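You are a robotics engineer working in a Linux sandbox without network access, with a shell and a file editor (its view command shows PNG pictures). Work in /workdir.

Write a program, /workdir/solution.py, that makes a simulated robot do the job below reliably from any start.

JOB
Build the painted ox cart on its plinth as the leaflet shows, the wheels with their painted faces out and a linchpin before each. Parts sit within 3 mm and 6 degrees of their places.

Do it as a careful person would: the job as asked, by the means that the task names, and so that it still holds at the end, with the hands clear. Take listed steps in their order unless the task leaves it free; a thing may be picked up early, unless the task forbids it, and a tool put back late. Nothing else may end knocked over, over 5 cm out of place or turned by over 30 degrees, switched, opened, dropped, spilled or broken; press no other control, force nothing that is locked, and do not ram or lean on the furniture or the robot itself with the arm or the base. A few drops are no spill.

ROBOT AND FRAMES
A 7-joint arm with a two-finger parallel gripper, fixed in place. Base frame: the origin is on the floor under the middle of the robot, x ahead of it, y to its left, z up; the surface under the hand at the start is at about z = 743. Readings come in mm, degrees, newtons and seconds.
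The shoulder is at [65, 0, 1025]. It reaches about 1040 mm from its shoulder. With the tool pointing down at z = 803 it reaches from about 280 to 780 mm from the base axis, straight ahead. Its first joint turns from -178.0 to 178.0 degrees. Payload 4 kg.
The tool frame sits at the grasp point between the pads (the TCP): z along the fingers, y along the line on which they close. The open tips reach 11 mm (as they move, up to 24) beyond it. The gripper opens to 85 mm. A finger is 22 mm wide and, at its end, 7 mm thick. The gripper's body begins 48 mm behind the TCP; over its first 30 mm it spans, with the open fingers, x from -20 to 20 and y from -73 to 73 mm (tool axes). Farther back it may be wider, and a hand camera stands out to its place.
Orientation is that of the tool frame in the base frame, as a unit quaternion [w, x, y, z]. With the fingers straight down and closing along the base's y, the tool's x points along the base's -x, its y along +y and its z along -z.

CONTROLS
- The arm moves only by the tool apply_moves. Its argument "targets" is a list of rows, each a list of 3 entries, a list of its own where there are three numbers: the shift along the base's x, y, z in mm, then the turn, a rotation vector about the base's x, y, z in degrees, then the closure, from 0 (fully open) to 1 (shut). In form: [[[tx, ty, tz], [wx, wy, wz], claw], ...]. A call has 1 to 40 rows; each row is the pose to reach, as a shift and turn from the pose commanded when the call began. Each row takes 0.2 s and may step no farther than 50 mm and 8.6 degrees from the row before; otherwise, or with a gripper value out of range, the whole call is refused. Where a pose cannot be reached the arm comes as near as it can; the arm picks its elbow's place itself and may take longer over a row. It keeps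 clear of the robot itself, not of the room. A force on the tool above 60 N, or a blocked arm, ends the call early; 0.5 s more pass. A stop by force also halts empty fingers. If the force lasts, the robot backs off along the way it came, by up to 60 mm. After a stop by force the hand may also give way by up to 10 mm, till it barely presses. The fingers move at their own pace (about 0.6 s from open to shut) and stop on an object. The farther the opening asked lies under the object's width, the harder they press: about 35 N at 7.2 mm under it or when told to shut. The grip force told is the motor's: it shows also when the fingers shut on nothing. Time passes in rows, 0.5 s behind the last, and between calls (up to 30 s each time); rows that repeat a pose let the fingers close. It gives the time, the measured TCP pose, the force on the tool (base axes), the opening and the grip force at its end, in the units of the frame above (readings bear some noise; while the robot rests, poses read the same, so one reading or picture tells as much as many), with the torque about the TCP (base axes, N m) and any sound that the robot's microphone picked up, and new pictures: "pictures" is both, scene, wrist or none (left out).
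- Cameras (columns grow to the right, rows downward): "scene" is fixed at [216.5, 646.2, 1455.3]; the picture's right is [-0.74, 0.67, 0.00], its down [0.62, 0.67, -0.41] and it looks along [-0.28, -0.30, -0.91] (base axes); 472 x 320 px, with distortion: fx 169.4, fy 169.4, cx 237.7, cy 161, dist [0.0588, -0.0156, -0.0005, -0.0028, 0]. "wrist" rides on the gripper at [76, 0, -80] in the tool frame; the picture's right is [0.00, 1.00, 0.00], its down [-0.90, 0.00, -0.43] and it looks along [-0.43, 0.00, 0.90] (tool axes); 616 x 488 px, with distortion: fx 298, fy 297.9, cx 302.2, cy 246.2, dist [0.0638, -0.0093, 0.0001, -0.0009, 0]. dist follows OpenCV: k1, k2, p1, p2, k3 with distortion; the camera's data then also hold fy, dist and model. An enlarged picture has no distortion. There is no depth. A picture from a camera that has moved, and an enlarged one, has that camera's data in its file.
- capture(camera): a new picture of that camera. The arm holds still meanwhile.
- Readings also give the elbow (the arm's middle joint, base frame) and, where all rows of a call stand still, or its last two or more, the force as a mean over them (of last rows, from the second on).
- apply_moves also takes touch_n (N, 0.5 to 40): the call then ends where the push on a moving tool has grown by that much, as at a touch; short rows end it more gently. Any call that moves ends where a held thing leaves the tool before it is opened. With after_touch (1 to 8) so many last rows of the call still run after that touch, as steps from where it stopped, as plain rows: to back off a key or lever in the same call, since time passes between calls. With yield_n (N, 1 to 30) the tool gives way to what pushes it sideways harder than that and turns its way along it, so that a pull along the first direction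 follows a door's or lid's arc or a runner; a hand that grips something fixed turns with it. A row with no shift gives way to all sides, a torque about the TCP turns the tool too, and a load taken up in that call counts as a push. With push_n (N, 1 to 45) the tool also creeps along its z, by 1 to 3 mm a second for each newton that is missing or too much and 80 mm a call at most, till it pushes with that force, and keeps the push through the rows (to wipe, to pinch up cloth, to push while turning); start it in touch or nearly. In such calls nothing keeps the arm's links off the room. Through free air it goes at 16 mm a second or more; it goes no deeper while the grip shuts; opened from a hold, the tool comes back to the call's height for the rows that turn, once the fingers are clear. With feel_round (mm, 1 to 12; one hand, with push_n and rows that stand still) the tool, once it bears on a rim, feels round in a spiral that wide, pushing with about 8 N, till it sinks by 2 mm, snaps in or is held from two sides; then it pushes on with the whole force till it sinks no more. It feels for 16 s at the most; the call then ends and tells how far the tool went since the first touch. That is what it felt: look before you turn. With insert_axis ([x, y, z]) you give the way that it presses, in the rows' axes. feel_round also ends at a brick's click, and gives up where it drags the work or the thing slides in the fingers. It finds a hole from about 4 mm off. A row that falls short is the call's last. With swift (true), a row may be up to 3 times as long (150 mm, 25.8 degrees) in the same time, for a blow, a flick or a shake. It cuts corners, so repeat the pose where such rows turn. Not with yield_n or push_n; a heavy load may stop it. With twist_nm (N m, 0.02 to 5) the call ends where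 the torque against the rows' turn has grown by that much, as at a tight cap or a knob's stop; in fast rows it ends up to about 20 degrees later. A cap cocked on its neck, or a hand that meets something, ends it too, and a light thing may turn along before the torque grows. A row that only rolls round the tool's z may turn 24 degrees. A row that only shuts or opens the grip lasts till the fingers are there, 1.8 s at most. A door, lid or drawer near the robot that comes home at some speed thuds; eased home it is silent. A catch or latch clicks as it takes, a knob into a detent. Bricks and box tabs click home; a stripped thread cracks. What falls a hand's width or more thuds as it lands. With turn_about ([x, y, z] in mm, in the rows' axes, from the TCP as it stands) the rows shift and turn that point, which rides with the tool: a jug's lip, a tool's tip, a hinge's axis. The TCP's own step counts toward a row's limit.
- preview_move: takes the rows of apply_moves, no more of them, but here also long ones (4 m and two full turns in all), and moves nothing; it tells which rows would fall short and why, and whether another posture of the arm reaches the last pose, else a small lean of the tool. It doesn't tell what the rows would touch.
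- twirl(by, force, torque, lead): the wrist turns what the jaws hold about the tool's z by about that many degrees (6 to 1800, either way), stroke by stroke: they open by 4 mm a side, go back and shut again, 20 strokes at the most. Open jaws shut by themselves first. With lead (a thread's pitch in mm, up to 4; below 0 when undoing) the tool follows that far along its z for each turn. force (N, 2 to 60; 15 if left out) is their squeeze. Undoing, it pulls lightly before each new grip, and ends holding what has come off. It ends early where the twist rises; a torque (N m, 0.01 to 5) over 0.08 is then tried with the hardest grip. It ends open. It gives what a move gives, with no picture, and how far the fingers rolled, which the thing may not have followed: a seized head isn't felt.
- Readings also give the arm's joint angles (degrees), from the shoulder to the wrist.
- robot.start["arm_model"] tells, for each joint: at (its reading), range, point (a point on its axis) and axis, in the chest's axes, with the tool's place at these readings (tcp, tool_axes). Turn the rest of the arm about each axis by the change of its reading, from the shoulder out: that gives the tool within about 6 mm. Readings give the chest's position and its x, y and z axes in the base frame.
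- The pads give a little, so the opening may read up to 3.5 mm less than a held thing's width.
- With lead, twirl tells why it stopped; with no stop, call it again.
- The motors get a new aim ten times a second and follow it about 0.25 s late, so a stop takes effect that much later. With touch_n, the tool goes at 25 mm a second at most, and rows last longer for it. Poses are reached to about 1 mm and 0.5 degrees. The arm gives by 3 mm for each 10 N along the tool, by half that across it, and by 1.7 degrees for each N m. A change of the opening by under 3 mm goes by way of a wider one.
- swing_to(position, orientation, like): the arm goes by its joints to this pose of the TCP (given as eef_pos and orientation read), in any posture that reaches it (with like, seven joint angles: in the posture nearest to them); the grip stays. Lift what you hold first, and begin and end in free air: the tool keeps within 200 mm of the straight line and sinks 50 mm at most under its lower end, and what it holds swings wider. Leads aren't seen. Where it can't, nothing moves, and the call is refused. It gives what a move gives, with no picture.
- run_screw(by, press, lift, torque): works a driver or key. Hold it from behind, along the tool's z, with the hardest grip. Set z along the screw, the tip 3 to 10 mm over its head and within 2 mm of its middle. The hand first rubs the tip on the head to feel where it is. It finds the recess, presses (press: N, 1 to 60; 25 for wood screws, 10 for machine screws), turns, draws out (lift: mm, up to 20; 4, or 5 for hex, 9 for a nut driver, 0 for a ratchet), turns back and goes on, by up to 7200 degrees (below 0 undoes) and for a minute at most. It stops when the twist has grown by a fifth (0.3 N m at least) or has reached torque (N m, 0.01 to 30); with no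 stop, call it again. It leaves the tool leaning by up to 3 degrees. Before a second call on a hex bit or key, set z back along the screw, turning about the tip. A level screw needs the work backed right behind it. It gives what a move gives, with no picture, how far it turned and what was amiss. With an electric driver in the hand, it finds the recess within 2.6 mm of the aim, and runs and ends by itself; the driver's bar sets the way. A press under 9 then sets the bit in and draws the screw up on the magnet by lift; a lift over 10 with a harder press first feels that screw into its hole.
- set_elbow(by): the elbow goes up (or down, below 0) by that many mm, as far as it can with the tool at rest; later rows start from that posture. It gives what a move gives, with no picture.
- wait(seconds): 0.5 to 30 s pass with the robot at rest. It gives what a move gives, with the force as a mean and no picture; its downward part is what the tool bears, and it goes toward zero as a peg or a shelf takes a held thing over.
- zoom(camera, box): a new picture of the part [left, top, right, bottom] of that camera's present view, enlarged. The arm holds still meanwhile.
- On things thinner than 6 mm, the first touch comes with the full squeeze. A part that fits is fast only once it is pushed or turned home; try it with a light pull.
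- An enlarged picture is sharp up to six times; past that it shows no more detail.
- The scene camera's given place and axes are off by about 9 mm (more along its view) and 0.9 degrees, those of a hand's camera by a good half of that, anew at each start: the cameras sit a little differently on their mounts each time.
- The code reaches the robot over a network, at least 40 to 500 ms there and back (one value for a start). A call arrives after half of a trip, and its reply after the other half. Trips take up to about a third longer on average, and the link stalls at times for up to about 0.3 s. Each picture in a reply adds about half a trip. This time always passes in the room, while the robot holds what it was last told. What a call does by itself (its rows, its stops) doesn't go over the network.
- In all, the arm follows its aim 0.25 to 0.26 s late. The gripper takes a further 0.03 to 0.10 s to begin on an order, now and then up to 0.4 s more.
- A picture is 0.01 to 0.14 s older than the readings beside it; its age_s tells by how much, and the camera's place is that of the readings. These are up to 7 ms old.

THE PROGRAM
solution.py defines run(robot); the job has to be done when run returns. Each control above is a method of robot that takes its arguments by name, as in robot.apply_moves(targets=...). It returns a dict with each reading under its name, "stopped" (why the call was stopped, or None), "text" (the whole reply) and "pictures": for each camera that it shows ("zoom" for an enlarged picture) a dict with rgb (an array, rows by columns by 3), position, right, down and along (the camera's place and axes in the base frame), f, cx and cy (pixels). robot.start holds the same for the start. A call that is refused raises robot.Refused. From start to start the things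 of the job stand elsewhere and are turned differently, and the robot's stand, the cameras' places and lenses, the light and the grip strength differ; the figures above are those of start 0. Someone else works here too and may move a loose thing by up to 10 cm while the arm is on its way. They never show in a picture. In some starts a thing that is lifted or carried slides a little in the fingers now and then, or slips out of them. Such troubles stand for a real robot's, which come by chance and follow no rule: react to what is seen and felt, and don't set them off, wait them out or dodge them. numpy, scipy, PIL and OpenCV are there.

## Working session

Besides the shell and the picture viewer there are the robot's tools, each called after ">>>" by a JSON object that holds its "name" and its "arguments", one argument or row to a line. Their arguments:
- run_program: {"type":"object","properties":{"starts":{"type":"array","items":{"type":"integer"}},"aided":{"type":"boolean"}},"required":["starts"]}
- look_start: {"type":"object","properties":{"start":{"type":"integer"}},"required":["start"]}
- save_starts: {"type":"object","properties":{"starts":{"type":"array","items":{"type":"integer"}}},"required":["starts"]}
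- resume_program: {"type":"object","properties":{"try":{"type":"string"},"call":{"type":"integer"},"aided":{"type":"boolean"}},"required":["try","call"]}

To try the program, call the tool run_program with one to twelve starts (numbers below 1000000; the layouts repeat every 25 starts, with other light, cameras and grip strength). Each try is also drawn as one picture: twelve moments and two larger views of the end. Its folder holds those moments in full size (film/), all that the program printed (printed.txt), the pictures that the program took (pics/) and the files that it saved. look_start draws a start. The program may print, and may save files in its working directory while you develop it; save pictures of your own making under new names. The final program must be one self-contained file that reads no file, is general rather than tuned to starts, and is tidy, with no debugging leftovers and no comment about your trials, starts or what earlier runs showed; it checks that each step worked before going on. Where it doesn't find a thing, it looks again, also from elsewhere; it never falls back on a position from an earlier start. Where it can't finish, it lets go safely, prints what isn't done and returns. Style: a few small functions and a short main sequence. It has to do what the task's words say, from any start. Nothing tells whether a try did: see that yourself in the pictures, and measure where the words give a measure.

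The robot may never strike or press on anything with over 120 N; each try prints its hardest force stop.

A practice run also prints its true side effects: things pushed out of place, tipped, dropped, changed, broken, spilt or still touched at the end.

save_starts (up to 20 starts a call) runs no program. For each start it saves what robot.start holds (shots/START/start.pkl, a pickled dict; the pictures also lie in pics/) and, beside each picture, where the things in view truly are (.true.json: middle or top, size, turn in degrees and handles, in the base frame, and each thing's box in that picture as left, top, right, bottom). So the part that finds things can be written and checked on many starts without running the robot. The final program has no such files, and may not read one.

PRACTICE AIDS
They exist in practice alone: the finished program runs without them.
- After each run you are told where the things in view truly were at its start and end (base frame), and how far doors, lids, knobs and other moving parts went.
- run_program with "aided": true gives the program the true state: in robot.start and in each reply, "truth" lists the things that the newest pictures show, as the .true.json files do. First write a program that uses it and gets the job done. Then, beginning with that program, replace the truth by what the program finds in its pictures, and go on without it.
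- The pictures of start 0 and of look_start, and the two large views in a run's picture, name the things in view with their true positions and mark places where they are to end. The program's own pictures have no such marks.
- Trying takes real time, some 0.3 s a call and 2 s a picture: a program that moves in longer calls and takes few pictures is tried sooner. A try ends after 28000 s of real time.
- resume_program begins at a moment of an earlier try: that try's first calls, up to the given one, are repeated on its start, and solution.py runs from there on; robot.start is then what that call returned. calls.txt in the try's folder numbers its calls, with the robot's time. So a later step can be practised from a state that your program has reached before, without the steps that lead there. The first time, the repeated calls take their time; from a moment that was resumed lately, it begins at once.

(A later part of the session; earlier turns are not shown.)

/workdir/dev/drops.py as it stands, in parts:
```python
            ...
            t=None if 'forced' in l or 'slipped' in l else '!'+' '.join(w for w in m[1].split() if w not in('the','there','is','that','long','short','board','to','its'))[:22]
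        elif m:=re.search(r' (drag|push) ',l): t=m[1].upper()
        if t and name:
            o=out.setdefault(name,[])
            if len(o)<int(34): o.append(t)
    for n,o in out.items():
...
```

>>> {"name": "run_program", "arguments": {
  "starts": [100,101,102,103,104,105,106,107,108,109,110,111],
  "aided": true
}}

```text
start 100: the program ran to its end; ended at 5663 s after 2011 calls; force stops 0; side effects: none; picture: runs/025_start100/film.png
truly, at the start (base frame, mm): cart plinth middle [322.0, 379.0, 805.0], turned -44.0 degrees; cart axle middle [580.0, 370.0, 760.0], turned -129.0 degrees; cart pole middle [415.0, 294.0, 750.0], turned -42.0 degrees; cart bed middle [599.0, 81.0, 768.0], turned 64.0 degrees; cart wheel middle [163.0, 495.0, 804.0], turned 130.0 degrees; cart wheel middle [414.0, 140.0, 804.0], turned 156.0 degrees; linchpin middle [181.0, 406.0, 749.0], turned -133.0 degrees; linchpin middle [250.0, 523.0, 749.0], turned 61.0 degrees; grooved stake middle [-39.0, 535.0, 796.0], turned -29.0 degrees; grooved stake middle [-16.0, 577.0, 796.0], turned -29.0 degrees; grooved stake middle [4.0, 512.0, 796.0], turned -29.0 degrees; grooved stake middle [27.0, 554.0, 796.0], turned -29.0 degrees; long cart board middle [125.0, 715.0, 778.0], turned -32.0 degrees; short cart board middle [78.0, 641.0, 778.0], turned -32.0 degrees; long cart board middle [148.0, 753.0, 778.0], turned -32.0 degrees; short cart board middle [101.0, 678.0, 778.0], turned -32.0 degrees
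truly, at the end (base frame, mm): 
skip wheel
skip long board
skip long board
skip short board
skip yoke
The ox cart is built.

start 101: the program ran to its end; ended at 1517 s after 743 calls; force stops 0; side effects: none; picture: runs/025_start101/film.png
truly, at the start (base frame, mm): cart plinth middle [430.0, 288.0, 805.0], turned -45.0 degrees; cart axle middle [650.0, 248.0, 760.0], turned 43.0 degrees; cart pole middle [589.0, 256.0, 750.0], turned -48.0 degrees; cart bed middle [796.0, 61.0, 768.0], turned 26.0 degrees; cart wheel middle [276.0, 351.0, 804.0], turned 149.0 degrees; cart wheel middle [573.0, 52.0, 804.0], turned 169.0 degrees; linchpin middle [39.0, 556.0, 749.0], turned 99.0 degrees; linchpin middle [221.0, 263.0, 749.0], turned 134.0 degrees; grooved stake middle [76.0, 453.0, 796.0], turned -35.0 degrees; grooved stake middle [104.0, 492.0, 796.0], turned -35.0 degrees; grooved stake middle [116.0, 425.0, 796.0], turned -35.0 degrees; grooved stake middle [143.0, 465.0, 796.0], turned -35.0 degrees; long cart board middle [326.0, 640.0, 778.0], turned -15.0 degrees; short cart board middle [304.0, 555.0, 778.0], turned -15.0 degrees; long cart board middle [338.0, 683.0, 778.0], turned -15.0 degrees; short cart board middle [315.0, 598.0, 778.0], turned -15.0 degrees
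truly, at the end (base frame, mm): cart plinth middle [430.0, 288.0, 805.0], turned -45.0 degrees; cart axle middle [484.0, 343.0, 827.0], turned 136.0 degrees; cart pole middle [426.0, 285.0, 837.0], turned -45.0 degrees; cart bed middle [484.0, 343.0, 869.0], turned -44.0 degrees; cart wheel middle [436.0, 390.0, 819.0], turned 45.0 degrees; cart wheel middle [532.0, 296.0, 819.0], turned 45.0 degrees; linchpin middle [424.0, 402.0, 827.0], turned 42.0 degrees; linchpin middle [545.0, 284.0, 827.0], turned -138.0 degrees; grooved stake middle [403.0, 326.0, 887.0], turned -44.0 degrees; grooved stake middle [500.0, 424.0, 887.0], turned -44.0 degrees; grooved stake middle [468.0, 263.0, 887.0], turned -45.0 degrees; grooved stake middle [564.0, 361.0, 887.0], turned -45.0 degrees; long cart board middle [516.0, 312.0, 890.0], turned 45.0 degrees; short cart board middle [532.0, 392.0, 890.0], turned -45.0 degrees; long cart board middle [451.0, 375.0, 890.0], turned -134.0 degrees; short cart board middle [435.0, 294.0, 890.0], turned 136.0 degrees
The ox cart is built.

start 102: the program ran to its end; ended at 2708 s after 1152 calls; force stops 0; side effects: ox yoke is still touched; picture: runs/025_start102/film.png
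truly, at the start (base frame, mm): cart plinth middle [455.0, -60.0, 805.0], turned -88.0 degrees; cart axle middle [490.0, -371.0, 760.0], turned -95.0 degrees; cart pole middle [522.0, -226.0, 750.0], turned -94.0 degrees; cart bed middle [601.0, -421.0, 768.0], turned -170.0 degrees; cart wheel middle [339.0, 110.0, 804.0], turned 78.0 degrees; cart wheel middle [380.0, -336.0, 804.0], turned 107.0 degrees; linchpin middle [442.0, 60.0, 749.0], turned -81.0 degrees; linchpin middle [667.0, 20.0, 749.0], turned -1.0 degrees; grooved stake middle [348.0, 312.0, 796.0], turned -71.0 degrees; grooved stake middle [393.0, 328.0, 796.0], turned -71.0 degrees; grooved stake middle [363.0, 266.0, 796.0], turned -71.0 degrees; grooved stake middle [409.0, 282.0, 796.0], turned -71.0 degrees; long cart board middle [599.0, 283.0, 778.0], turned -92.0 degrees; short cart board middle [511.0, 285.0, 778.0], turned -92.0 degrees; long cart board middle [643.0, 282.0, 778.0], turned -92.0 degrees; short cart board middle [555.0, 284.0, 778.0], turned -92.0 degrees
truly, at the end (base frame, mm): cart plinth middle [455.0, -60.0, 805.0], turned -88.0 degrees; cart axle middle [533.0, -57.0, 827.0], turned -88.0 degrees; cart pole middle [451.0, -60.0, 837.0], turned -88.0 degrees; cart bed middle [533.0, -58.0, 869.0], turned -88.0 degrees; cart wheel middle [530.0, 10.0, 819.0], turned 2.0 degrees; cart wheel middle [536.0, -125.0, 819.0], turned -178.0 degrees; linchpin middle [537.0, -142.0, 827.0], turned 95.0 degrees; linchpin middle [531.0, 27.0, 827.0], turned -43.0 degrees; grooved stake middle [462.0, -15.0, 887.0], turned -88.0 degrees; grooved stake middle [600.0, -10.0, 887.0], turned -88.0 degrees; grooved stake middle [466.0, -105.0, 887.0], turned -88.0 degrees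; grooved stake middle [603.0, -100.0, 887.0], turned -88.0 degrees; long cart board middle [534.0, -103.0, 890.0], turned 2.0 degrees; short cart board middle [602.0, -56.0, 890.0], turned -88.0 degrees; long cart board middle [531.0, -13.0, 890.0], turned 2.0 degrees; short cart board middle [464.0, -60.0, 890.0], turned -88.0 degrees
skip yoke
The ox cart is built.

start 103: the program ran to its end; ended at 5898 s after 2199 calls; force stops 0; side effects: none; picture: runs/025_start103/film.png
truly, at the start (base frame, mm): cart plinth middle [495.0, 404.0, 805.0], turned -42.0 degrees; cart axle middle [699.0, 311.0, 760.0], turned -110.0 degrees; cart pole middle [569.0, 295.0, 750.0], turned -45.0 degrees; cart bed middle [768.0, 99.0, 768.0], turned 155.0 degrees; cart wheel middle [280.0, 477.0, 804.0], turned 151.0 degrees; cart wheel middle [575.0, 156.0, 804.0], turned 136.0 degrees; linchpin middle [25.0, 559.0, 749.0], turned -9.0 degrees; linchpin middle [397.0, 540.0, 749.0], turned -157.0 degrees; grooved stake middle [113.0, 580.0, 796.0], turned -40.0 degrees; grooved stake middle [144.0, 616.0, 796.0], turned -40.0 degrees; grooved stake middle [150.0, 549.0, 796.0], turned -40.0 degrees; grooved stake middle [181.0, 585.0, 796.0], turned -40.0 degrees; long cart board middle [290.0, 710.0, 778.0], turned -47.0 degrees; short cart board middle [225.0, 650.0, 778.0], turned -47.0 degrees; long cart board middle [322.0, 740.0, 778.0], turned -47.0 degrees; short cart board middle [257.0, 680.0, 778.0], turned -47.0 degrees
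truly, at the end (base frame, mm): cart plinth middle [495.0, 404.0, 805.0], turned -42.0 degrees; cart pole middle [491.0, 400.0, 837.0], turned -42.0 degrees; cart bed middle [547.0, 462.0, 869.0], turned 138.0 degrees; cart wheel middle [497.0, 506.0, 819.0], turned 47.0 degrees; cart wheel middle [597.0, 417.0, 819.0], turned -130.0 degrees; linchpin middle [485.0, 518.0, 827.0], turned 65.0 degrees; grooved stake middle [467.0, 440.0, 887.0], turned -42.0 degrees; grooved stake middle [559.0, 543.0, 887.0], turned 48.0 degrees; grooved stake middle [535.0, 380.0, 887.0], turned -42.0 degrees; grooved stake middle [626.0, 483.0, 887.0], turned 49.0 degrees; long cart board middle [581.0, 432.0, 890.0], turned -131.0 degrees; short cart board middle [174.0, 638.0, 764.0], turned -47.0 degrees; long cart board middle [458.0, 514.0, 759.0], turned -132.0 degrees; short cart board middle [502.0, 410.0, 890.0], turned -41.0 degrees; ox yoke middle [406.0, 306.0, 850.0], turned 138.0 degrees; wheel rest middle [573.0, 158.0, 755.0], turned -44.0 degrees
skip long board
skip short board
The ox cart is built.

start 104: the program ran to its end; ended at 5939 s after 2124 calls; force stops 0; side effects: none; picture: runs/025_start104/film.png
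truly, at the start (base frame, mm): cart plinth middle [394.0, 394.0, 805.0], turned -45.0 degrees; cart axle middle [627.0, 273.0, 760.0], turned 55.0 degrees; cart pole middle [514.0, 320.0, 750.0], turned -36.0 degrees; cart bed middle [661.0, 136.0, 768.0], turned 148.0 degrees; cart wheel middle [182.0, 444.0, 804.0], turned 131.0 degrees; cart wheel middle [481.0, 159.0, 804.0], turned 132.0 degrees; linchpin middle [339.0, 547.0, 749.0], turned -25.0 degrees; linchpin middle [213.0, 378.0, 749.0], turned -160.0 degrees; grooved stake middle [15.0, 589.0, 796.0], turned -36.0 degrees; grooved stake middle [43.0, 627.0, 796.0], turned -36.0 degrees; grooved stake middle [54.0, 560.0, 796.0], turned -36.0 degrees; grooved stake middle [82.0, 599.0, 796.0], turned -36.0 degrees; long cart board middle [275.0, 710.0, 778.0], turned -15.0 degrees; short cart board middle [253.0, 625.0, 778.0], turned -15.0 degrees; long cart board middle [286.0, 752.0, 778.0], turned -15.0 degrees; short cart board middle [264.0, 667.0, 778.0], turned -15.0 degrees
truly, at the end (base frame, mm): 
skip long board
skip short board
skip yoke
The ox cart is built.

start 105: the program ran to its end; ended at 4604 s after 1850 calls; force stops 0; side effects: none; picture: runs/025_start105/film.png
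truly, at the start (base frame, mm): cart plinth middle [546.0, 332.0, 805.0], turned 136.0 degrees; cart axle middle [719.0, 187.0, 760.0], turned 30.0 degrees; cart pole middle [584.0, 186.0, 750.0], turned -47.0 degrees; cart bed middle [787.0, -13.0, 768.0], turned -109.0 degrees; cart wheel middle [299.0, 314.0, 804.0], turned 126.0 degrees; cart wheel middle [576.0, 46.0, 804.0], turned 110.0 degrees; linchpin middle [209.0, 403.0, 749.0], turned -19.0 degrees; linchpin middle [466.0, 492.0, 749.0], turned -123.0 degrees; grooved stake middle [151.0, 563.0, 796.0], turned -43.0 degrees; grooved stake middle [183.0, 599.0, 796.0], turned -43.0 degrees; grooved stake middle [186.0, 531.0, 796.0], turned -43.0 degrees; grooved stake middle [219.0, 566.0, 796.0], turned -43.0 degrees; long cart board middle [368.0, 659.0, 778.0], turned -56.0 degrees; short cart board middle [295.0, 609.0, 778.0], turned -56.0 degrees; long cart board middle [404.0, 684.0, 778.0], turned -56.0 degrees; short cart board middle [331.0, 634.0, 778.0], turned -56.0 degrees
truly, at the end (base frame, mm): cart plinth middle [612.0, 363.0, 805.0], turned 137.0 degrees; cart axle middle [559.0, 306.0, 827.0], turned 137.0 degrees; cart pole middle [615.0, 366.0, 837.0], turned 137.0 degrees; cart bed middle [560.0, 306.0, 869.0], turned -43.0 degrees; cart wheel middle [511.0, 352.0, 819.0], turned 46.0 degrees; cart wheel middle [610.0, 258.0, 819.0], turned -132.0 degrees; linchpin middle [499.0, 364.0, 827.0], turned 73.0 degrees; grooved stake middle [640.0, 325.0, 887.0], turned 136.0 degrees; grooved stake middle [545.0, 225.0, 887.0], turned 137.0 degrees; grooved stake middle [574.0, 387.0, 887.0], turned 136.0 degrees; grooved stake middle [480.0, 287.0, 887.0], turned 137.0 degrees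; long cart board middle [527.0, 337.0, 890.0], turned -134.0 degrees; short cart board middle [512.0, 257.0, 890.0], turned -44.0 degrees; long cart board middle [542.0, 323.0, 889.0], turned -133.0 degrees; short cart board middle [608.0, 356.0, 890.0], turned -44.0 degrees; ox yoke middle [380.0, 451.0, 755.0], turned 0.0 degrees
skip long board
skip yoke
The ox cart is built.

start 106: the program ran to its end; ended at 3322 s after 1337 calls; force stops 0; side effects: none; picture: runs/025_start106/film.png
truly, at the start (base frame, mm): cart plinth middle [441.0, -74.0, 805.0], turned -91.0 degrees; cart axle middle [395.0, -372.0, 760.0], turned 179.0 degrees; cart pole middle [519.0, -212.0, 750.0], turned -97.0 degrees; cart bed middle [494.0, -536.0, 768.0], turned -90.0 degrees; cart wheel middle [350.0, 78.0, 804.0], turned 90.0 degrees; cart wheel middle [389.0, -303.0, 804.0], turned 89.0 degrees; linchpin middle [392.0, 141.0, 749.0], turned -35.0 degrees; linchpin middle [703.0, 131.0, 749.0], turned 47.0 degrees; grooved stake middle [324.0, 303.0, 796.0], turned -81.0 degrees; grooved stake middle [372.0, 311.0, 796.0], turned -81.0 degrees; grooved stake middle [332.0, 256.0, 796.0], turned -81.0 degrees; grooved stake middle [379.0, 263.0, 796.0], turned -81.0 degrees; long cart board middle [548.0, 181.0, 778.0], turned -83.0 degrees; short cart board middle [460.0, 171.0, 778.0], turned -83.0 degrees; long cart board middle [591.0, 186.0, 778.0], turned -83.0 degrees; short cart board middle [504.0, 176.0, 778.0], turned -83.0 degrees
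truly, at the end (base frame, mm): cart plinth middle [441.0, -74.0, 805.0], turned -91.0 degrees; cart axle middle [518.0, -76.0, 827.0], turned -92.0 degrees; cart pole middle [435.0, -74.0, 837.0], turned -91.0 degrees; cart bed middle [518.0, -76.0, 869.0], turned 88.0 degrees; cart wheel middle [521.0, -9.0, 819.0], turned -2.0 degrees; cart wheel middle [516.0, -143.0, 819.0], turned -2.0 degrees; linchpin middle [515.0, -160.0, 827.0], turned -148.0 degrees; grooved stake middle [451.0, -29.0, 887.0], turned -92.0 degrees; grooved stake middle [589.0, -33.0, 887.0], turned -92.0 degrees; grooved stake middle [448.0, -119.0, 887.0], turned -92.0 degrees; grooved stake middle [586.0, -124.0, 887.0], turned -92.0 degrees; long cart board middle [517.0, -122.0, 890.0], turned 178.0 degrees; short cart board middle [588.0, -79.0, 890.0], turned -92.0 degrees; long cart board middle [521.0, -31.0, 890.0], turned -2.0 degrees; short cart board middle [450.0, -74.0, 890.0], turned 88.0 degrees; ox yoke middle [309.0, -71.0, 850.0], turned 89.0 degrees
The ox cart is built.

start 107: the program ran to its end; ended at 3933 s after 1372 calls; force stops 0; side effects: none; picture: runs/025_start107/film.png
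truly, at the start (base frame, mm): cart plinth middle [453.0, 227.0, 805.0], turned -43.0 degrees; cart axle middle [649.0, 53.0, 760.0], turned 123.0 degrees; cart pole middle [562.0, 155.0, 750.0], turned -44.0 degrees; cart bed middle [814.0, 69.0, 768.0], turned -126.0 degrees; cart wheel middle [267.0, 291.0, 804.0], turned 142.0 degrees; cart wheel middle [556.0, -2.0, 804.0], turned 145.0 degrees; linchpin middle [180.0, 307.0, 749.0], turned 58.0 degrees; linchpin middle [346.0, 378.0, 749.0], turned 3.0 degrees; grooved stake middle [80.0, 424.0, 796.0], turned -36.0 degrees; grooved stake middle [108.0, 463.0, 796.0], turned -36.0 degrees; grooved stake middle [118.0, 396.0, 796.0], turned -36.0 degrees; grooved stake middle [147.0, 435.0, 796.0], turned -36.0 degrees; long cart board middle [319.0, 574.0, 778.0], turned -55.0 degrees; short cart board middle [247.0, 523.0, 778.0], turned -55.0 degrees; long cart board middle [355.0, 600.0, 778.0], turned -55.0 degrees; short cart board middle [283.0, 549.0, 778.0], turned -55.0 degrees
truly, at the end (base frame, mm): 
skip wheel
skip long board
skip short board
The ox cart is built.

start 108: the program ran to its end; ended at 8574 s after 3007 calls; force stops 0; side effects: none; picture: runs/025_start108/film.png
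truly, at the start (base frame, mm): cart plinth middle [530.0, 362.0, 805.0], turned -43.0 degrees; cart axle middle [695.0, 262.0, 760.0], turned 25.0 degrees; cart pole middle [598.0, 261.0, 750.0], turned -44.0 degrees; cart bed middle [775.0, 147.0, 768.0], turned 130.0 degrees; cart wheel middle [283.0, 410.0, 804.0], turned 125.0 degrees; cart wheel middle [601.0, 88.0, 804.0], turned 151.0 degrees; linchpin middle [427.0, 499.0, 749.0], turned -112.0 degrees; linchpin middle [196.0, 734.0, 749.0], turned -67.0 degrees; grooved stake middle [125.0, 509.0, 796.0], turned -36.0 degrees; grooved stake middle [153.0, 548.0, 796.0], turned -36.0 degrees; grooved stake middle [164.0, 481.0, 796.0], turned -36.0 degrees; grooved stake middle [192.0, 520.0, 796.0], turned -36.0 degrees; long cart board middle [351.0, 634.0, 778.0], turned -33.0 degrees; short cart board middle [302.0, 561.0, 778.0], turned -33.0 degrees; long cart board middle [375.0, 671.0, 778.0], turned -33.0 degrees; short cart board middle [327.0, 597.0, 778.0], turned -33.0 degrees
truly, at the end (base frame, mm): cart plinth middle [529.0, 365.0, 805.0], turned -41.0 degrees; cart axle middle [580.0, 424.0, 827.0], turned 139.0 degrees; cart pole middle [526.0, 361.0, 837.0], turned -41.0 degrees; cart bed middle [580.0, 424.0, 869.0], turned 139.0 degrees; cart wheel middle [529.0, 468.0, 819.0], turned -131.0 degrees; cart wheel middle [648.0, 456.0, 772.0], turned -137.0 degrees; linchpin middle [516.0, 478.0, 827.0], turned -162.0 degrees; grooved stake middle [501.0, 401.0, 887.0], turned -41.0 degrees; grooved stake middle [592.0, 506.0, 887.0], turned 49.0 degrees; grooved stake middle [568.0, 342.0, 887.0], turned -41.0 degrees; grooved stake middle [659.0, 446.0, 887.0], turned -131.0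 degrees; long cart board middle [613.0, 394.0, 890.0], turned -131.0 degrees; short cart board middle [349.0, 634.0, 778.0], turned 147.0 degrees; long cart board middle [371.0, 666.0, 791.0], turned -33.0 degrees; short cart board middle [535.0, 372.0, 890.0], turned 139.0 degrees; ox yoke middle [442.0, 266.0, 850.0], turned -44.0 degrees
skip wheel
skip long board
skip short board
skip short board
The ox cart is built.

start 109: the program ran to its end; ended at 2105 s after 867 calls; force stops 0; side effects: none; picture: runs/025_start109/film.png
truly, at the start (base frame, mm): cart plinth middle [496.0, 285.0, 805.0], turned -46.0 degrees; cart axle middle [716.0, 197.0, 760.0], turned 55.0 degrees; cart pole middle [641.0, 196.0, 750.0], turned -44.0 degrees; cart bed middle [691.0, -35.0, 768.0], turned -53.0 degrees; cart wheel middle [286.0, 313.0, 804.0], turned 123.0 degrees; cart wheel middle [558.0, -5.0, 804.0], turned 135.0 degrees; linchpin middle [240.0, 201.0, 749.0], turned -179.0 degrees; linchpin middle [223.0, 451.0, 749.0], turned -147.0 degrees; grooved stake middle [109.0, 399.0, 796.0], turned -37.0 degrees; grooved stake middle [138.0, 437.0, 796.0], turned -37.0 degrees; grooved stake middle [147.0, 370.0, 796.0], turned -37.0 degrees; grooved stake middle [176.0, 408.0, 796.0], turned -37.0 degrees; long cart board middle [313.0, 596.0, 778.0], turned -72.0 degrees; short cart board middle [230.0, 568.0, 778.0], turned -72.0 degrees; long cart board middle [355.0, 610.0, 778.0], turned -72.0 degrees; short cart board middle [271.0, 582.0, 778.0], turned -72.0 degrees
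truly, at the end (base frame, mm): cart plinth middle [496.0, 283.0, 805.0], turned -45.0 degrees; cart axle middle [551.0, 337.0, 827.0], turned 134.0 degrees; cart pole middle [493.0, 280.0, 837.0], turned -45.0 degrees; cart bed middle [551.0, 337.0, 869.0], turned 134.0 degrees; cart wheel middle [504.0, 385.0, 819.0], turned 44.0 degrees; linchpin middle [493.0, 397.0, 827.0], turned 31.0 degrees; grooved stake middle [471.0, 321.0, 887.0], turned -44.0 degrees; grooved stake middle [569.0, 417.0, 887.0], turned -45.0 degrees; grooved stake middle [534.0, 257.0, 887.0], turned -47.0 degrees; grooved stake middle [632.0, 353.0, 887.0], turned 134.0 degrees; long cart board middle [583.0, 305.0, 890.0], turned 44.0 degrees; short cart board middle [601.0, 385.0, 890.0], turned -46.0 degrees; long cart board middle [520.0, 369.0, 890.0], turned 45.0 degrees; short cart board middle [502.0, 289.0, 890.0], turned 134.0 degrees; ox yoke middle [403.0, 190.0, 850.0], turned 136.0 degrees; wheel rest middle [288.0, 311.0, 755.0], turned -57.0 degrees
The ox cart is built.

start 110: the program ran to its end; ended at 4938 s after 2072 calls; force stops 0; side effects: none; picture: runs/025_start110/film.png
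truly, at the start (base frame, mm): cart plinth middle [470.0, 349.0, 805.0], turned -52.0 degrees; cart axle middle [655.0, 258.0, 760.0], turned 45.0 degrees; cart pole middle [572.0, 241.0, 750.0], turned -40.0 degrees; cart bed middle [740.0, 91.0, 768.0], turned -65.0 degrees; cart wheel middle [245.0, 373.0, 804.0], turned 140.0 degrees; cart wheel middle [539.0, 95.0, 804.0], turned 140.0 degrees; linchpin middle [340.0, 528.0, 749.0], turned 114.0 degrees; linchpin middle [347.0, 448.0, 749.0], turned 175.0 degrees; grooved stake middle [94.0, 460.0, 796.0], turned -43.0 degrees; grooved stake middle [126.0, 495.0, 796.0], turned -43.0 degrees; grooved stake middle [129.0, 428.0, 796.0], turned -43.0 degrees; grooved stake middle [161.0, 463.0, 796.0], turned -43.0 degrees; long cart board middle [264.0, 646.0, 778.0], turned -39.0 degrees; short cart board middle [209.0, 577.0, 778.0], turned -39.0 degrees; long cart board middle [291.0, 680.0, 778.0], turned -39.0 degrees; short cart board middle [236.0, 612.0, 778.0], turned -39.0 degrees
truly, at the end (base frame, mm): cart plinth middle [470.0, 349.0, 805.0], turned -52.0 degrees; cart axle middle [531.0, 397.0, 827.0], turned 129.0 degrees; cart pole middle [467.0, 345.0, 837.0], turned -52.0 degrees; cart bed middle [531.0, 397.0, 869.0], turned -51.0 degrees; cart wheel middle [489.0, 449.0, 819.0], turned -139.0 degrees; cart wheel middle [573.0, 344.0, 819.0], turned 37.0 degrees; linchpin middle [479.0, 462.0, 827.0], turned 48.0 degrees; grooved stake middle [449.0, 388.0, 887.0], turned -141.0 degrees; grooved stake middle [556.0, 475.0, 887.0], turned 39.0 degrees; grooved stake middle [506.0, 318.0, 887.0], turned -52.0 degrees; grooved stake middle [613.0, 405.0, 887.0], turned 39.0 degrees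; long cart board middle [560.0, 362.0, 890.0], turned 39.0 degrees; short cart board middle [264.0, 792.0, 756.0], turned 131.0 degrees; long cart board middle [243.0, 756.0, 778.0], turned -49.0 degrees; short cart board middle [163.0, 720.0, 778.0], turned -49.0 degrees; ox yoke middle [366.0, 267.0, 850.0], turned 129.0 degrees
skip long board
skip short board
skip short board
The ox cart is built.

start 111: the program ran to its end; ended at 2624 s after 1144 calls; force stops 0; side effects: none; picture: runs/025_start111/film.png
truly, at the start (base frame, mm): cart plinth middle [434.0, 342.0, 805.0], turned 132.0 degrees; cart axle middle [674.0, 280.0, 760.0], turned -137.0 degrees; cart pole middle [521.0, 245.0, 750.0], turned -45.0 degrees; cart bed middle [636.0, -15.0, 768.0], turned -80.0 degrees; cart wheel middle [170.0, 362.0, 804.0], turned 126.0 degrees; cart wheel middle [533.0, 115.0, 804.0], turned 128.0 degrees; linchpin middle [287.0, 399.0, 749.0], turned -179.0 degrees; linchpin middle [-10.0, 550.0, 749.0], turned 123.0 degrees; grooved stake middle [23.0, 481.0, 796.0], turned -53.0 degrees; grooved stake middle [61.0, 511.0, 796.0], turned -53.0 degrees; grooved stake middle [52.0, 443.0, 796.0], turned -53.0 degrees; grooved stake middle [90.0, 472.0, 796.0], turned -53.0 degrees; long cart board middle [211.0, 631.0, 778.0], turned -68.0 degrees; short cart board middle [130.0, 598.0, 778.0], turned -68.0 degrees; long cart board middle [252.0, 647.0, 778.0], turned -68.0 degrees; short cart board middle [170.0, 614.0, 778.0], turned -68.0 degrees
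truly, at the end (base frame, mm): cart plinth middle [342.0, 302.0, 805.0], turned 133.0 degrees; cart axle middle [285.0, 250.0, 827.0], turned -48.0 degrees; cart pole middle [346.0, 306.0, 837.0], turned 132.0 degrees; cart bed middle [285.0, 250.0, 869.0], turned -48.0 degrees; cart wheel middle [331.0, 200.0, 819.0], turned 44.0 degrees; cart wheel middle [240.0, 300.0, 819.0], turned -139.0 degrees; linchpin middle [341.0, 188.0, 827.0], turned -136.0 degrees; grooved stake middle [366.0, 264.0, 887.0], turned 132.0 degrees; grooved stake middle [265.0, 170.0, 887.0], turned 131.0 degrees; grooved stake middle [306.0, 330.0, 887.0], turned 133.0 degrees; grooved stake middle [204.0, 237.0, 887.0], turned 133.0 degrees; long cart board middle [255.0, 283.0, 890.0], turned -138.0 degrees; short cart board middle [235.0, 204.0, 890.0], turned 133.0 degrees; long cart board middle [316.0, 217.0, 890.0], turned 42.0 degrees; short cart board middle [337.0, 297.0, 890.0], turned -48.0 degrees; ox yoke middle [440.0, 392.0, 850.0], turned -48.0 degrees
The ox cart is built.
```

```bash
cd /workdir/dev && sed -i "s/elif m:=re.search(r' (drag|push) ',l): t=m\[1\].upper()/elif m:=re.search(r' (drag|SKIP) ',l): t=m[1].upper()/; s/if len(o)<int(34): o.append(t)/o.append(t)/" drops.py && python drops.py 025 'long board' 'short board' | cut -c1-700
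```

```text
100 long board: P0/l10/w5 DROP L223:0.47t0 L227:0.44t0 L223:0.44t0 L236:0.43t0 L223:0.41t0 L244:0.42t0 !was not found L248:0.49t0 L252:0.43t0 L248:0.44t0 L261:0.40t0 L248:0.42t0 L269:0.42t0 !was not found SKIP P2/l20/w5 DROP L275:0.40t0 L279:0.35t0 L275:0.17X L275:0.35t0 L290:0.16X !was not found L294:0.46t0 L298:0.37t0 L294:0.16X L294:0.34t0 L309:0.33t0 !was not found SKIP
100 short board: P0/l0/w5 g-1 C0.80 P0/l0/w5 DROP L325:0.40t0 L329:0.33t0 L325:0.28t0 L325:0.32t0 L342:0.34t0 !was not found L346:0.40t0 L350:0.35t0 L346:0.28t0 L346:0.32t0 L363:0.34t0 !was not found SKIP
101 short board: P0/l0/w5 DROP L149:0.81t0 L153:0.67t0 P0/l0/w5 g0 C0.74
102 long board: P0/l0/w5 DROP L167:0.48t0 L171:0.67t0 P0/l0/w5 g13 C0.58 L183:0.88t2 L187:0.87t2 P45/l2/w5d !not where it was L192:0.87t2 L196:0.89t2 P45/l2/w5d g0 C0.77 P0/l0/w5 DROP L213:0.78t0 L217:0.87t0
102 short board: P0/l0/w5 DROP L226:0.96t0 L230:0.80t0 P0/l0/w5 DROP L236:0.84t90 L240:0.89t90 P25/l30/w61d DROP L247:0.09X L247:0.89t90 L256:0.76t90 P25/l30/w61d g-1 C0.88 P7/l50/w5 g0 C0.60
103 long board: P1/l20/w5 DROP L144:0.85t0 L148:0.70t0 P0/l0/w5 g0 C0.86 P3/l20/w5 DROP L163:0.95t62 L167:0.96t62 DRAG L171:0.93t62 L175:0.95t62 DRAG L179:0.93t62 L183:0.95t62 DRAG L187:0.90t62 L191:0.96t62 DRAG L195:0.90t62 L199:0.96t62 DRAG L203:0.91t62 L207:0.97t62 DRAG L211:0.90t62 L215:0.98t62 DRAG L219:0.93t62 L223:0.97t62 DRAG L227:0.90t62 L231:0.97t62 DRAG L234:0.90t62 L238:0.96t62 DRAG L241:0.92t62 L245:0.96t62 DRAG L249:0.92t62 L253:0.96t62 DRAG L257:0.94t62 L261:0.96t62 DRAG SKIP
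103 short board: P46/l20/w5d DROP L267:0.65X L271:0.71X DRAG L274:0.73X L278:0.66X DRAG L281:0.73X L285:0.70X DRAG L288:0.72X L292:0.67X DRAG L294:0.73X L298:0.65X DRAG L300:0.71X L304:0.63X DRAG L306:0.68X L310:0.70X DRAG L313:0.67X L317:0.72X DRAG L320:0.69X L324:0.71X DRAG L327:0.75X L331:0.72X DRAG L334:0.67X L338:0.68X DRAG L341:0.67X L345:0.72X DRAG L348:0.70X L352:0.67X DRAG SKIP P0/l10/w5 DROP L357:0.91t90 L361:0.89t90 P25/l30/w61d P31/l30/w61d !not where it was L368:0.88t90 L372:0.84t90 DRAG L376:0.91t90 L380:0.88t90 P24/l30/w61d !fingers did not get ho L386:0.83t62 L390:0.86t62 P32/l35/w61d !not where it was L396:1.00t90 L400:0.91t90 DRAG L404:0.98t90 L408:0.89t90 P26/l30/w61d g0 C
104 long board: P3/l10/w5 g0 C0.74 P16/l12/w5d DROP L171:0.85t90 L175:0.83t90 !no grip on L179:0.77t90 L183:0.86t90 !no grip on L187:0.84t90 L191:0.87t90 !no grip on L195:0.84X L199:0.86t90 !no grip on L203:0.80X L207:0.87t90 !no grip on L211:0.80X L215:0.88t90 !no grip on L219:0.80X L223:0.85t90 !no grip on L227:0.81X L231:0.87t90 !no grip on L235:0.88t90 L239:0.85t90 !no grip on L243:0.93t90 L247:0.85t90 !no grip on L251:0.75X L255:0.87t90 !no grip on L259:0.77X L263:0.88t90 !no grip on L267:0.82X L271:0.86t90 !no grip on SKIP
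104 short board: P0/l0/w5 g0 C0.79 P0/l0/w5 !not where it was L285:0.66X L289:0.72X DRAG L293:0.86X L297:0.76X DRAG L301:0.99X L305:0.78X DRAG L309:1.00X L313:0.77X DRAG L317:0.75X L321:0.68X P24/l32/w61d DROP L327:0.65X L331:0.65X DRAG L335:0.67X L339:0.65X P57/l19/w61d !fingers did not get ho L345:0.62X L349:0.64X DRAG L353:0.68X L357:0.64X DRAG L361:0.68X L365:0.62X DRAG L369:0.69X L373:0.62X DRAG L377:0.69X L381:0.64X DRAG L385:0.69X L389:0.61X DRAG SKIP
105 long board: P0/l10/w5 DROP L141:0.90t90 L145:0.94t90 DRAG L147:1.06t90 L151:0.93t90 P24/l30/w61d P24/l30/w61d g0 C0.83 P6/l40/w5 g15 C0.86 P2/l20/w5 DROP L175:0.88t0 L179:0.81t0 P2/l0/w5 !fingers did not get ho L185:0.81t18 L189:0.71t18 P17/l5/w5d !fingers did not get ho L195:0.76t17 L199:0.72t17 DRAG L203:0.69t20 L207:0.65t20 P20/l7/w5d !fingers did not get ho L213:0.74t17 L217:0.74t17 P17/l4/w5d !fingers did not get ho L223:0.77t17 L227:0.71t17 DRAG L231:0.64t20 L235:0.70t20 P20/l7/w5d !fingers did not get ho L241:0.75t16 L245:0.75t16 P17/l4/w5d !fingers did not get ho L251:0.70t17 L255:0.74t17 DRAG L259:0.66t20 L263:0.70t20 P20/l7/w5d !fingers did not get ho L269:0.78t17 L273:0.74t17 
105 short board: P0/l0/w5 DROP L299:0.53t0 L303:0.51t0 P0/l0/w5 g-5 C0.48 L315:0.59t0 L319:0.69t0 P0/l0/w5 DROP L325:0.63t6 L329:0.63t6 P0/l0/w5 g62 g64 g46 g52 g50 g52 g53 !does not go home g51 g52 g44 g45 g44 g45 g44 !does not go home g-6 C0.48 L377:0.60t0 L381:0.55t0 P0/l0/w5 g0 C0.91
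106 long board: P0/l0/w5 DROP L184:0.82t0 L188:0.89t0 P0/l0/w5 g0 C0.76 P0/l0/w5 DROP L202:0.40t0 L206:0.52t0 P0/l0/w5 g1 C0.70
106 short board: P0/l0/w5 DROP L221:0.91t0 L225:0.78t0 P0/l0/w5 DROP L231:0.87t67 L235:0.88t67 DRAG L237:0.80t67 L241:0.88t67 DRAG L243:0.80t68 L247:0.88t68 DRAG L249:0.83t68 L253:0.87t68 DRAG L255:0.82t70 L259:0.88t70 DRAG L261:1.02t90 L265:0.99t90 DRAG L267:0.95t90 L271:0.91t90 DRAG L273:0.93t90 L277:0.96t90 DRAG L279:1.04t90 L283:0.97t90 P24/l30/w61d g0 C0.81 P7/l50/w5 g-3 C0.64
107 long board: P0/l0/w5 DROP L253:0.17tNone L253:0.10tNone L253:0.10tNone !was not found L266:0.09tNone L266:0.15tNone L266:0.15tNone !was not found SKIP P0/l0/w5 g0 C0.69
107 short board: P0/l0/w5 DROP L292:0.23tNone L292:0.21tNone L292:0.24tNone !was not found L305:0.23tNone L305:0.21tNone L305:0.25tNone !was not found SKIP P0/l0/w5 DROP L323:0.31tNone L327:0.51tNone
108 long board: P0/l10/w5 g0 C0.88 P2/l10/w5 DROP L223:0.39X L223:0.31X L232:0.40t0 L223:0.87t0 L240:0.42t0 !was not found L244:0.45X L248:0.26X L244:0.45t0 L257:0.43t0 L244:0.83t0 L265:0.37t0 !was not found SKIP
108 short board: P45/l0/w5d g-2 C0.54 P45/l0/w5d !not where it was L279:0.75X L283:0.39X L279:0.58X L290:0.39X L279:0.56X L296:0.42X !was not found L298:0.78X L302:0.40X L298:0.63X L309:0.38X L298:0.54X L315:0.39X !was not found L317:0.67X L321:0.41X L317:0.40X L328:0.39X L317:0.53X L334:0.44X !was not found L336:0.69X L340:0.41X L336:0.58X L347:0.44X L336:0.50X L353:0.40X !was not found L355:0.69X L359:0.50X !no grip on L361:0.39X L365:0.43X L361:0.42X L373:0.53X !no grip on L374:0.44X L378:0.41X L374:0.47X L385:0.48X !no grip on L386:0.41X L390:0.41X L386:0.42X L396:0.44X L386:0.49X L399:0.47X !no grip on L401:0.44X L405:0.48X !no grip on L406:0.42X L410:0.50X !no grip on L412:0.40X L416:0
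109 long board: P0/l0/w5 DROP L158:0.85t0 L162:0.69t0 P0/l0/w5 DROP L171:0.87t0 L175:0.83t0
109 short board: P0/l0/w5 g-3 C0.88 P0/l0/w5 g0 C0.58 L231:0.70t0 L235:0.64t0
110 long board: P0/l0/w5 DROP L188:0.95t0 L192:0.89t0 P4/l10/w5 g0 C0.68 P0/l10/w5 DROP L206:0.17t0 L206:0.38t0 L215:0.24t0 L206:0.76t0 L223:0.34t0 !was not found L227:0.16t0 L227:0.36t0 L236:0.22t0 L227:0.69t0 L244:0.16t0 !was not found SKIP
110 short board: P45/l0/w5d DROP L250:0.81t117 L254:0.79t117 P60/l19/w61d !fingers did not get ho L260:0.88t110 L264:0.81t110 DRAG L268:0.93t108 L272:0.82t108 DRAG L276:0.95t90 L280:0.91t90 DRAG L284:1.03t90 L288:0.97t90 P52/l0/w61d P52/l0/w61d !not where it was L295:1.04t90 L299:1.01t90 DRAG L303:1.01t90 L307:0.98t90 P52/l0/w61d DROP L313:1.02t90 L317:0.95t90 P52/l0/w61d DROP L323:1.00t90 L327:0.95t90 DRAG L331:0.98t90 L335:0.90t90 DRAG SKIP P0/l0/w5 DROP L341:1.00t90 L345:0.94t90 P24/l30/w61d !rack not where it was DROP L357:0.89X L361:0.85t69 DRAG L365:0.91t69 L367:0.87t69 DRAG L371:0.94t69 L373:0.87t69 DRAG L377:0.90t69 L379:0.86t69 DRAG L383:0.93t69 L385:0.84t69 DRAG L389:0.91X L391:0.8
111 long board: P0/l0/w5 DROP L128:0.55t7 L132:0.55t7 P0/l0/w5 g0 C0.63 P0/l0/w5 DROP L146:1.03t90 L150:0.98t90 DRAG L154:1.10t90 L158:1.05t90 P52/l10/w61d DROP L164:1.08t90 L168:1.03t90 P51/l0/w61d DROP L174:1.03t90 L178:1.03t90 P27/l30/w61d g-3 C0.79 P6/l50/w5 g8 C0.73
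111 short board: P0/l0/w5 DROP L200:0.18X L200:0.47t1 L209:0.85t1 P0/l0/w5 g0 C0.75 P0/l0/w5 g0 C0.76
```

```bash
cd /workdir/dev && python drops.py 025 axle pole bed wheel linchpin stake yoke | sed -E 's/(P[01]\/l0\/w[0-9]+ g-?[0-9] C0\.[6-9][0-9] ?)/ok /g' | cut -c1-420
```

```text
100 wheel: P0/l0/w12 DROP L41:0.83t180 L45:0.82t180 DRAG L49:0.86tNone L53:0.82tNone DRAG L57:0.84tNone L61:0.83tNone DRAG L65:0.86tNone L69:0.83tNone DRAG L73:0.85t180 L77:0.84t180 DRAG L81:0.86tNone L85:0.83tNone DRAG L89:0.87t180 L93:0.83t180 DRAG L97:0.86t180 L101:0.84t180 DRAG L105:0.87t180 L109:0.85t180 DRAG L113:0.86tNone L117:0.81tNone DRAG L121:0.86tNone L125:0.82tNone DRAG L129:0.85t180 L133:0.83t180 DRAG L
100 linchpin: P7/l40/w12 g0 C0.95 P12/l0/w12d DROP L163:0.95t90 L167:0.89t90 P12/l0/w12d g-2 C0.92 P7/l40/w12 g0 C0.95
100 yoke: P29/l16/w16d DROP L370:0.85tNone L374:1.01tNone DRAG L378:0.82tNone L382:1.01tNone DRAG L386:0.82tNone L390:1.01tNone DRAG L394:0.85tNone L398:1.01tNone DRAG L402:0.79tNone L406:0.99tNone DRAG L410:0.89tNone L414:0.99tNone DRAG L418:0.80tNone L422:0.99tNone DRAG L426:0.81tNone L430:1.02tNone DRAG L434:0.80tNone L438:0.99tNone DRAG L442:0.81tNone L446:0.99tNone DRAG L450:0.84tNone L454:1.00tNone DRAG L458:0.
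101 axle: P0/l0/w20 !axle not where it was L16:1.06t0 L20:1.06t0 ok 
101 pole: P0/l0/w16 DROP L37:0.99t21 L41:0.98t21 P1/l11/w16 g0 C1.00
101 yoke: P1/l0/w16 DROP L167:1.06tNone L171:1.08tNone P1/l0/w16 !no place for yoke as i !no place for yoke as i DROP L176:1.07tNone L180:1.08tNone P5/l4/w16 g0 C0.99 C1.00 C0.97 C0.85 C0.80 C0.81 C0.74 C0.63 C0.85 C0.55 C0.52 C0.97
102 axle: P0/l0/w20 DROP L17:0.88t0 L21:0.89t0
102 pole: P0/l0/w16 DROP L27:0.98t16 L31:1.00t16 P1/l6/w16 g0 C1.00
102 bed: P0/l0/w40 DROP L47:0.91t14 L51:0.84t14 P0/l14/w40 g0 C0.90
102 wheel: P0/l0/w12 DROP L65:1.02t90 L69:0.97t90 ok ok 
102 linchpin: P13/l10/w12d !linchpin not where it  L90:1.03t90 L94:1.00t90 P7/l40/w12 g-2 C0.95 P13/l20/w12d DROP L108:0.99t90 L112:1.00t90 P8/l30/w12 g-7 g-1 C0.94
102 stake: ok ok ok P0/l0/w18 DROP L157:0.94t0 L161:0.99t0
102 yoke: P2/l4/w16 DROP L279:0.05tNone L279:0.09tNone L279:0.11tNone !yoke was not found L292:0.05tNone L292:0.10tNone L292:0.10tNone !yoke was not found SKIP
103 linchpin: P10/l40/w12d DROP L58:0.95t90 L62:0.94t90 P9/l50/w12 g0 C0.96 P12/l0/w12d g0 C0.89 P7/l50/w12 g0 C0.88
103 stake: P0/l10/w18 DROP L92:1.05t90 L96:0.99t90 P11/l10/w18d g0 C0.73 P6/l39/w18 g13 g-2 C0.77 ok P0/l10/w18 g-3 C0.85 ok 
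103 yoke: P14/l40/w16d DROP L432:0.97tNone L434:1.00tNone P26/l32/w16d g0 C0.97
104 bed: P0/l0/w40 DROP L35:0.92t0 L39:0.92t0
104 wheel: P0/l0/w12 DROP L45:0.85t90 L49:0.92t90 P0/l0/w12 DROP L55:0.85t91 L59:0.93t91 P1/l10/w12 !no place for wheel as  !no place for wheel as  g2 C0.89 ok ok 
104 stake: ok P0/l0/w18 DROP L125:0.76t0 L129:0.81t0 P0/l0/w18 DROP L135:0.97t0 L139:0.92t0 ok ok 
104 yoke: P8/l8/w16 !no place for yoke as i !no place for yoke as i g0 C0.99 P1/l0/w16 DROP L404:0.99tNone L408:0.97tNone P28/l50/w14d !no clear way for hand !no clear way for hand DROP L414:1.05tNone L418:1.08tNone DRAG L422:1.05tNone L426:1.07tNone DRAG L430:1.05tNone L434:1.07tNone DRAG L438:1.04tNone L442:1.08tNone DRAG L446:1.03tNone L450:1.07tNone DRAG SKIP
105 axle: P0/l0/w20 !plinth not where it wa ok 
105 wheel: P0/l0/w12 DROP L48:1.00t90 L52:1.00t90 ok ok 
105 linchpin: P9/l20/w12 DROP L74:0.92t90 L78:0.96t90 P9/l53/w12 g-1 C0.98 P42/l0/w38d g0 C0.95 P7/l60/w12 g0 C0.95
105 yoke: P45/l0/w16d DROP L395:1.05tNone L399:1.00tNone P45/l0/w16d g0 C0.84 P45/l0/w16d g0 C0.98 P45/l0/w16d g1 C0.85 P45/l0/w16d g0 C0.99 P45/l0/w16d g0 C0.85 P45/l0/w16d g0 C0.97 P45/l0/w16d SKIP
106 axle: P1/l4/w20 DROP L18:0.88t0 L22:0.89t0
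106 pole: P0/l0/w16 DROP L29:1.04t0 L33:1.01t0
106 wheel: ok P0/l0/w12 DROP L55:0.84t90 L59:0.84t90 P45/l0/w12d DROP L65:0.82t90 L69:0.90t90 P6/l10/w26 g21 g15 g0 C0.78
106 linchpin: P12/l0/w12d g1 C0.95 P7/l40/w12 g0 C0.99 P12/l0/w12d !linchpin not where it  L104:0.78t90 L108:0.92t90 P11/l20/w12d !linchpin not where it  L114:0.81t90 L118:0.99t90 DRAG L122:0.84t90 L126:0.97t90 P7/l40/w12 g0 C0.95
106 stake: ok ok P0/l0/w18 DROP L158:0.86t90 L162:0.86t90 P8/l30/w18 g-2 C0.83 ok 
107 pole: P0/l0/w16 DROP L25:0.68X L29:0.90t31 P2/l26/w16 g0 C0.99
107 wheel: P0/l0/w12 DROP L51:0.89t90 L55:0.90t90 ok P0/l0/w12 DROP L70:0.69t174 L74:0.70t174 DRAG L78:0.82t178 L82:0.78t178 DRAG L86:0.80tNone L90:0.79tNone DRAG L94:0.81t180 L98:0.77t180 DRAG L102:0.83t180 L106:0.77t180 DRAG L110:0.84tNone L114:0.79tNone DRAG L118:0.81tNone L122:0.78tNone DRAG L126:0.80t180 L130:0.79t180 DRAG L134:0.91t180 L138:0.74t180 DRAG L142:0.79t180 L146:0.74t180 DRAG L150:0.79t180 L154:0.74t
107 linchpin: P7/l50/w12 !linchpin not where it  L175:0.92tNone L179:0.96tNone P12/l0/w12d g0 C0.91 P7/l50/w12 g0 C0.94 P7/l40/w12 g0 C0.94
107 stake: ok P0/l0/w18 DROP L219:0.95tNone L223:0.92tNone ok ok ok 
108 wheel: P0/l0/w12 DROP L44:0.77t90 L48:0.87t90 P12/l10/w26d !wheel not where it was L54:0.82t90 L58:0.91t90 P10/l31/w26d !fingers did not get ho L64:0.72t180 L68:0.59t180 DRAG L71:0.73t180 L75:0.59t180 DRAG L78:0.70t180 L82:0.57t180 DRAG L85:0.98t180 L89:0.66t180 DRAG L91:0.72t180 L95:0.63t180 !no grip on wheel L97:0.99t180 L101:0.66t180 DRAG L103:0.97t180 L107:0.62t180 !no grip on wheel L109:0.99t180 L113:0.63t18
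108 linchpin: P7/l40/w12 g0 C0.90 P8/l30/w12 DROP L153:0.93t90 L157:0.87t90 P12/l0/w12d g1 C0.95 P7/l39/w12 g0 C0.97
108 yoke: P32/l25/w16d DROP L667:0.97tNone L669:0.90tNone P46/l15/w14d !fingers did not get ho L674:0.90tNone L676:0.93tNone DRAG L679:1.01tNone L681:0.89tNone P46/l15/w14d !fingers did not get ho L686:1.00tNone L688:0.90tNone P45/l12/w14d g0 C0.84 P18/l20/w14d g0 g21 g0 g0 g21 g0 g21 !yoke does not go home g0 g21 g0 g21 g0 g0 g21 !yoke does not go home g0 C0.68 P18/l19/w14d g0 g0 g0 C0.92
109 pole: P0/l0/w16 DROP L26:0.99t0 L30:1.07t0 P1/l10/w16 g0 C1.00
109 bed: P0/l0/w40 DROP L47:0.91t0 L51:0.94t0
109 wheel: P0/l0/w12 DROP L58:0.75t90 L62:0.79t90 P9/l10/w26 g-1 C0.77 P0/l0/w12 DROP L79:0.76t90 L83:0.82t90
109 linchpin: P8/l40/w12 DROP L90:0.98t90 L94:0.93t90 P7/l50/w12 g-6 C0.98 P7/l40/w12 DROP L110:0.88t0 L114:1.00t0
109 stake: P0/l0/w18 DROP L122:0.83t0 L126:0.84t0 ok ok ok 
109 yoke: P7/l20/w16d DROP L197:0.90tNone L201:0.90tNone P19/l30/w14d g21 g21 g6 g21 g0 g21 g0 C0.88 C0.91 C0.80 C0.82 C0.79 C0.88 C0.76 C0.56 C0.77 C0.60 C0.49 C0.46 C0.99
110 wheel: P0/l0/w12 DROP L42:0.75t72 L46:0.75t72 P1/l17/w12 g-1 C0.74 ok 
110 linchpin: P9/l30/w12 DROP L68:0.87t90 L72:0.91t90 P16/l20/w12d g0 C0.86 P7/l39/w12 g-1 C0.88 P12/l0/w12d DROP L95:0.99t90 L99:0.93t90 P12/l0/w12d g0 C0.82 P7/l40/w12 g0 C0.94
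110 stake: P0/l10/w18 DROP L123:0.83t0 L127:0.93t0 ok P0/l10/w18 g-2 C0.92 P0/l0/w18 DROP L149:0.88t90 L153:0.89t90 DRAG L157:0.89t90 L161:0.87t90 P31/l15/w18d g0 C0.86 P6/l40/w18 g-9 g-8 g-9 g-8 C0.79
111 wheel: ok P0/l0/w12 DROP L55:0.78t94 L59:0.80t94 P0/l3/w12 g0 C0.73
111 stake: ok ok ok P0/l0/w18 DROP L118:0.81t0 L122:0.87t0
111 yoke: P1/l0/w16 DROP L231:0.91tNone L235:0.94tNone P25/l40/w14d DROP L241:1.00tNone L245:0.98tNone P22/l50/w14d !no clear way for hand !no clear way for hand g0 C0.73 P21/l49/w14d g19 g-1 C0.96 C0.91 C0.94 C0.70 C0.88 C0.73 C0.86 C0.65 C0.63 C0.43 C0.56 C0.73 C1.00
```

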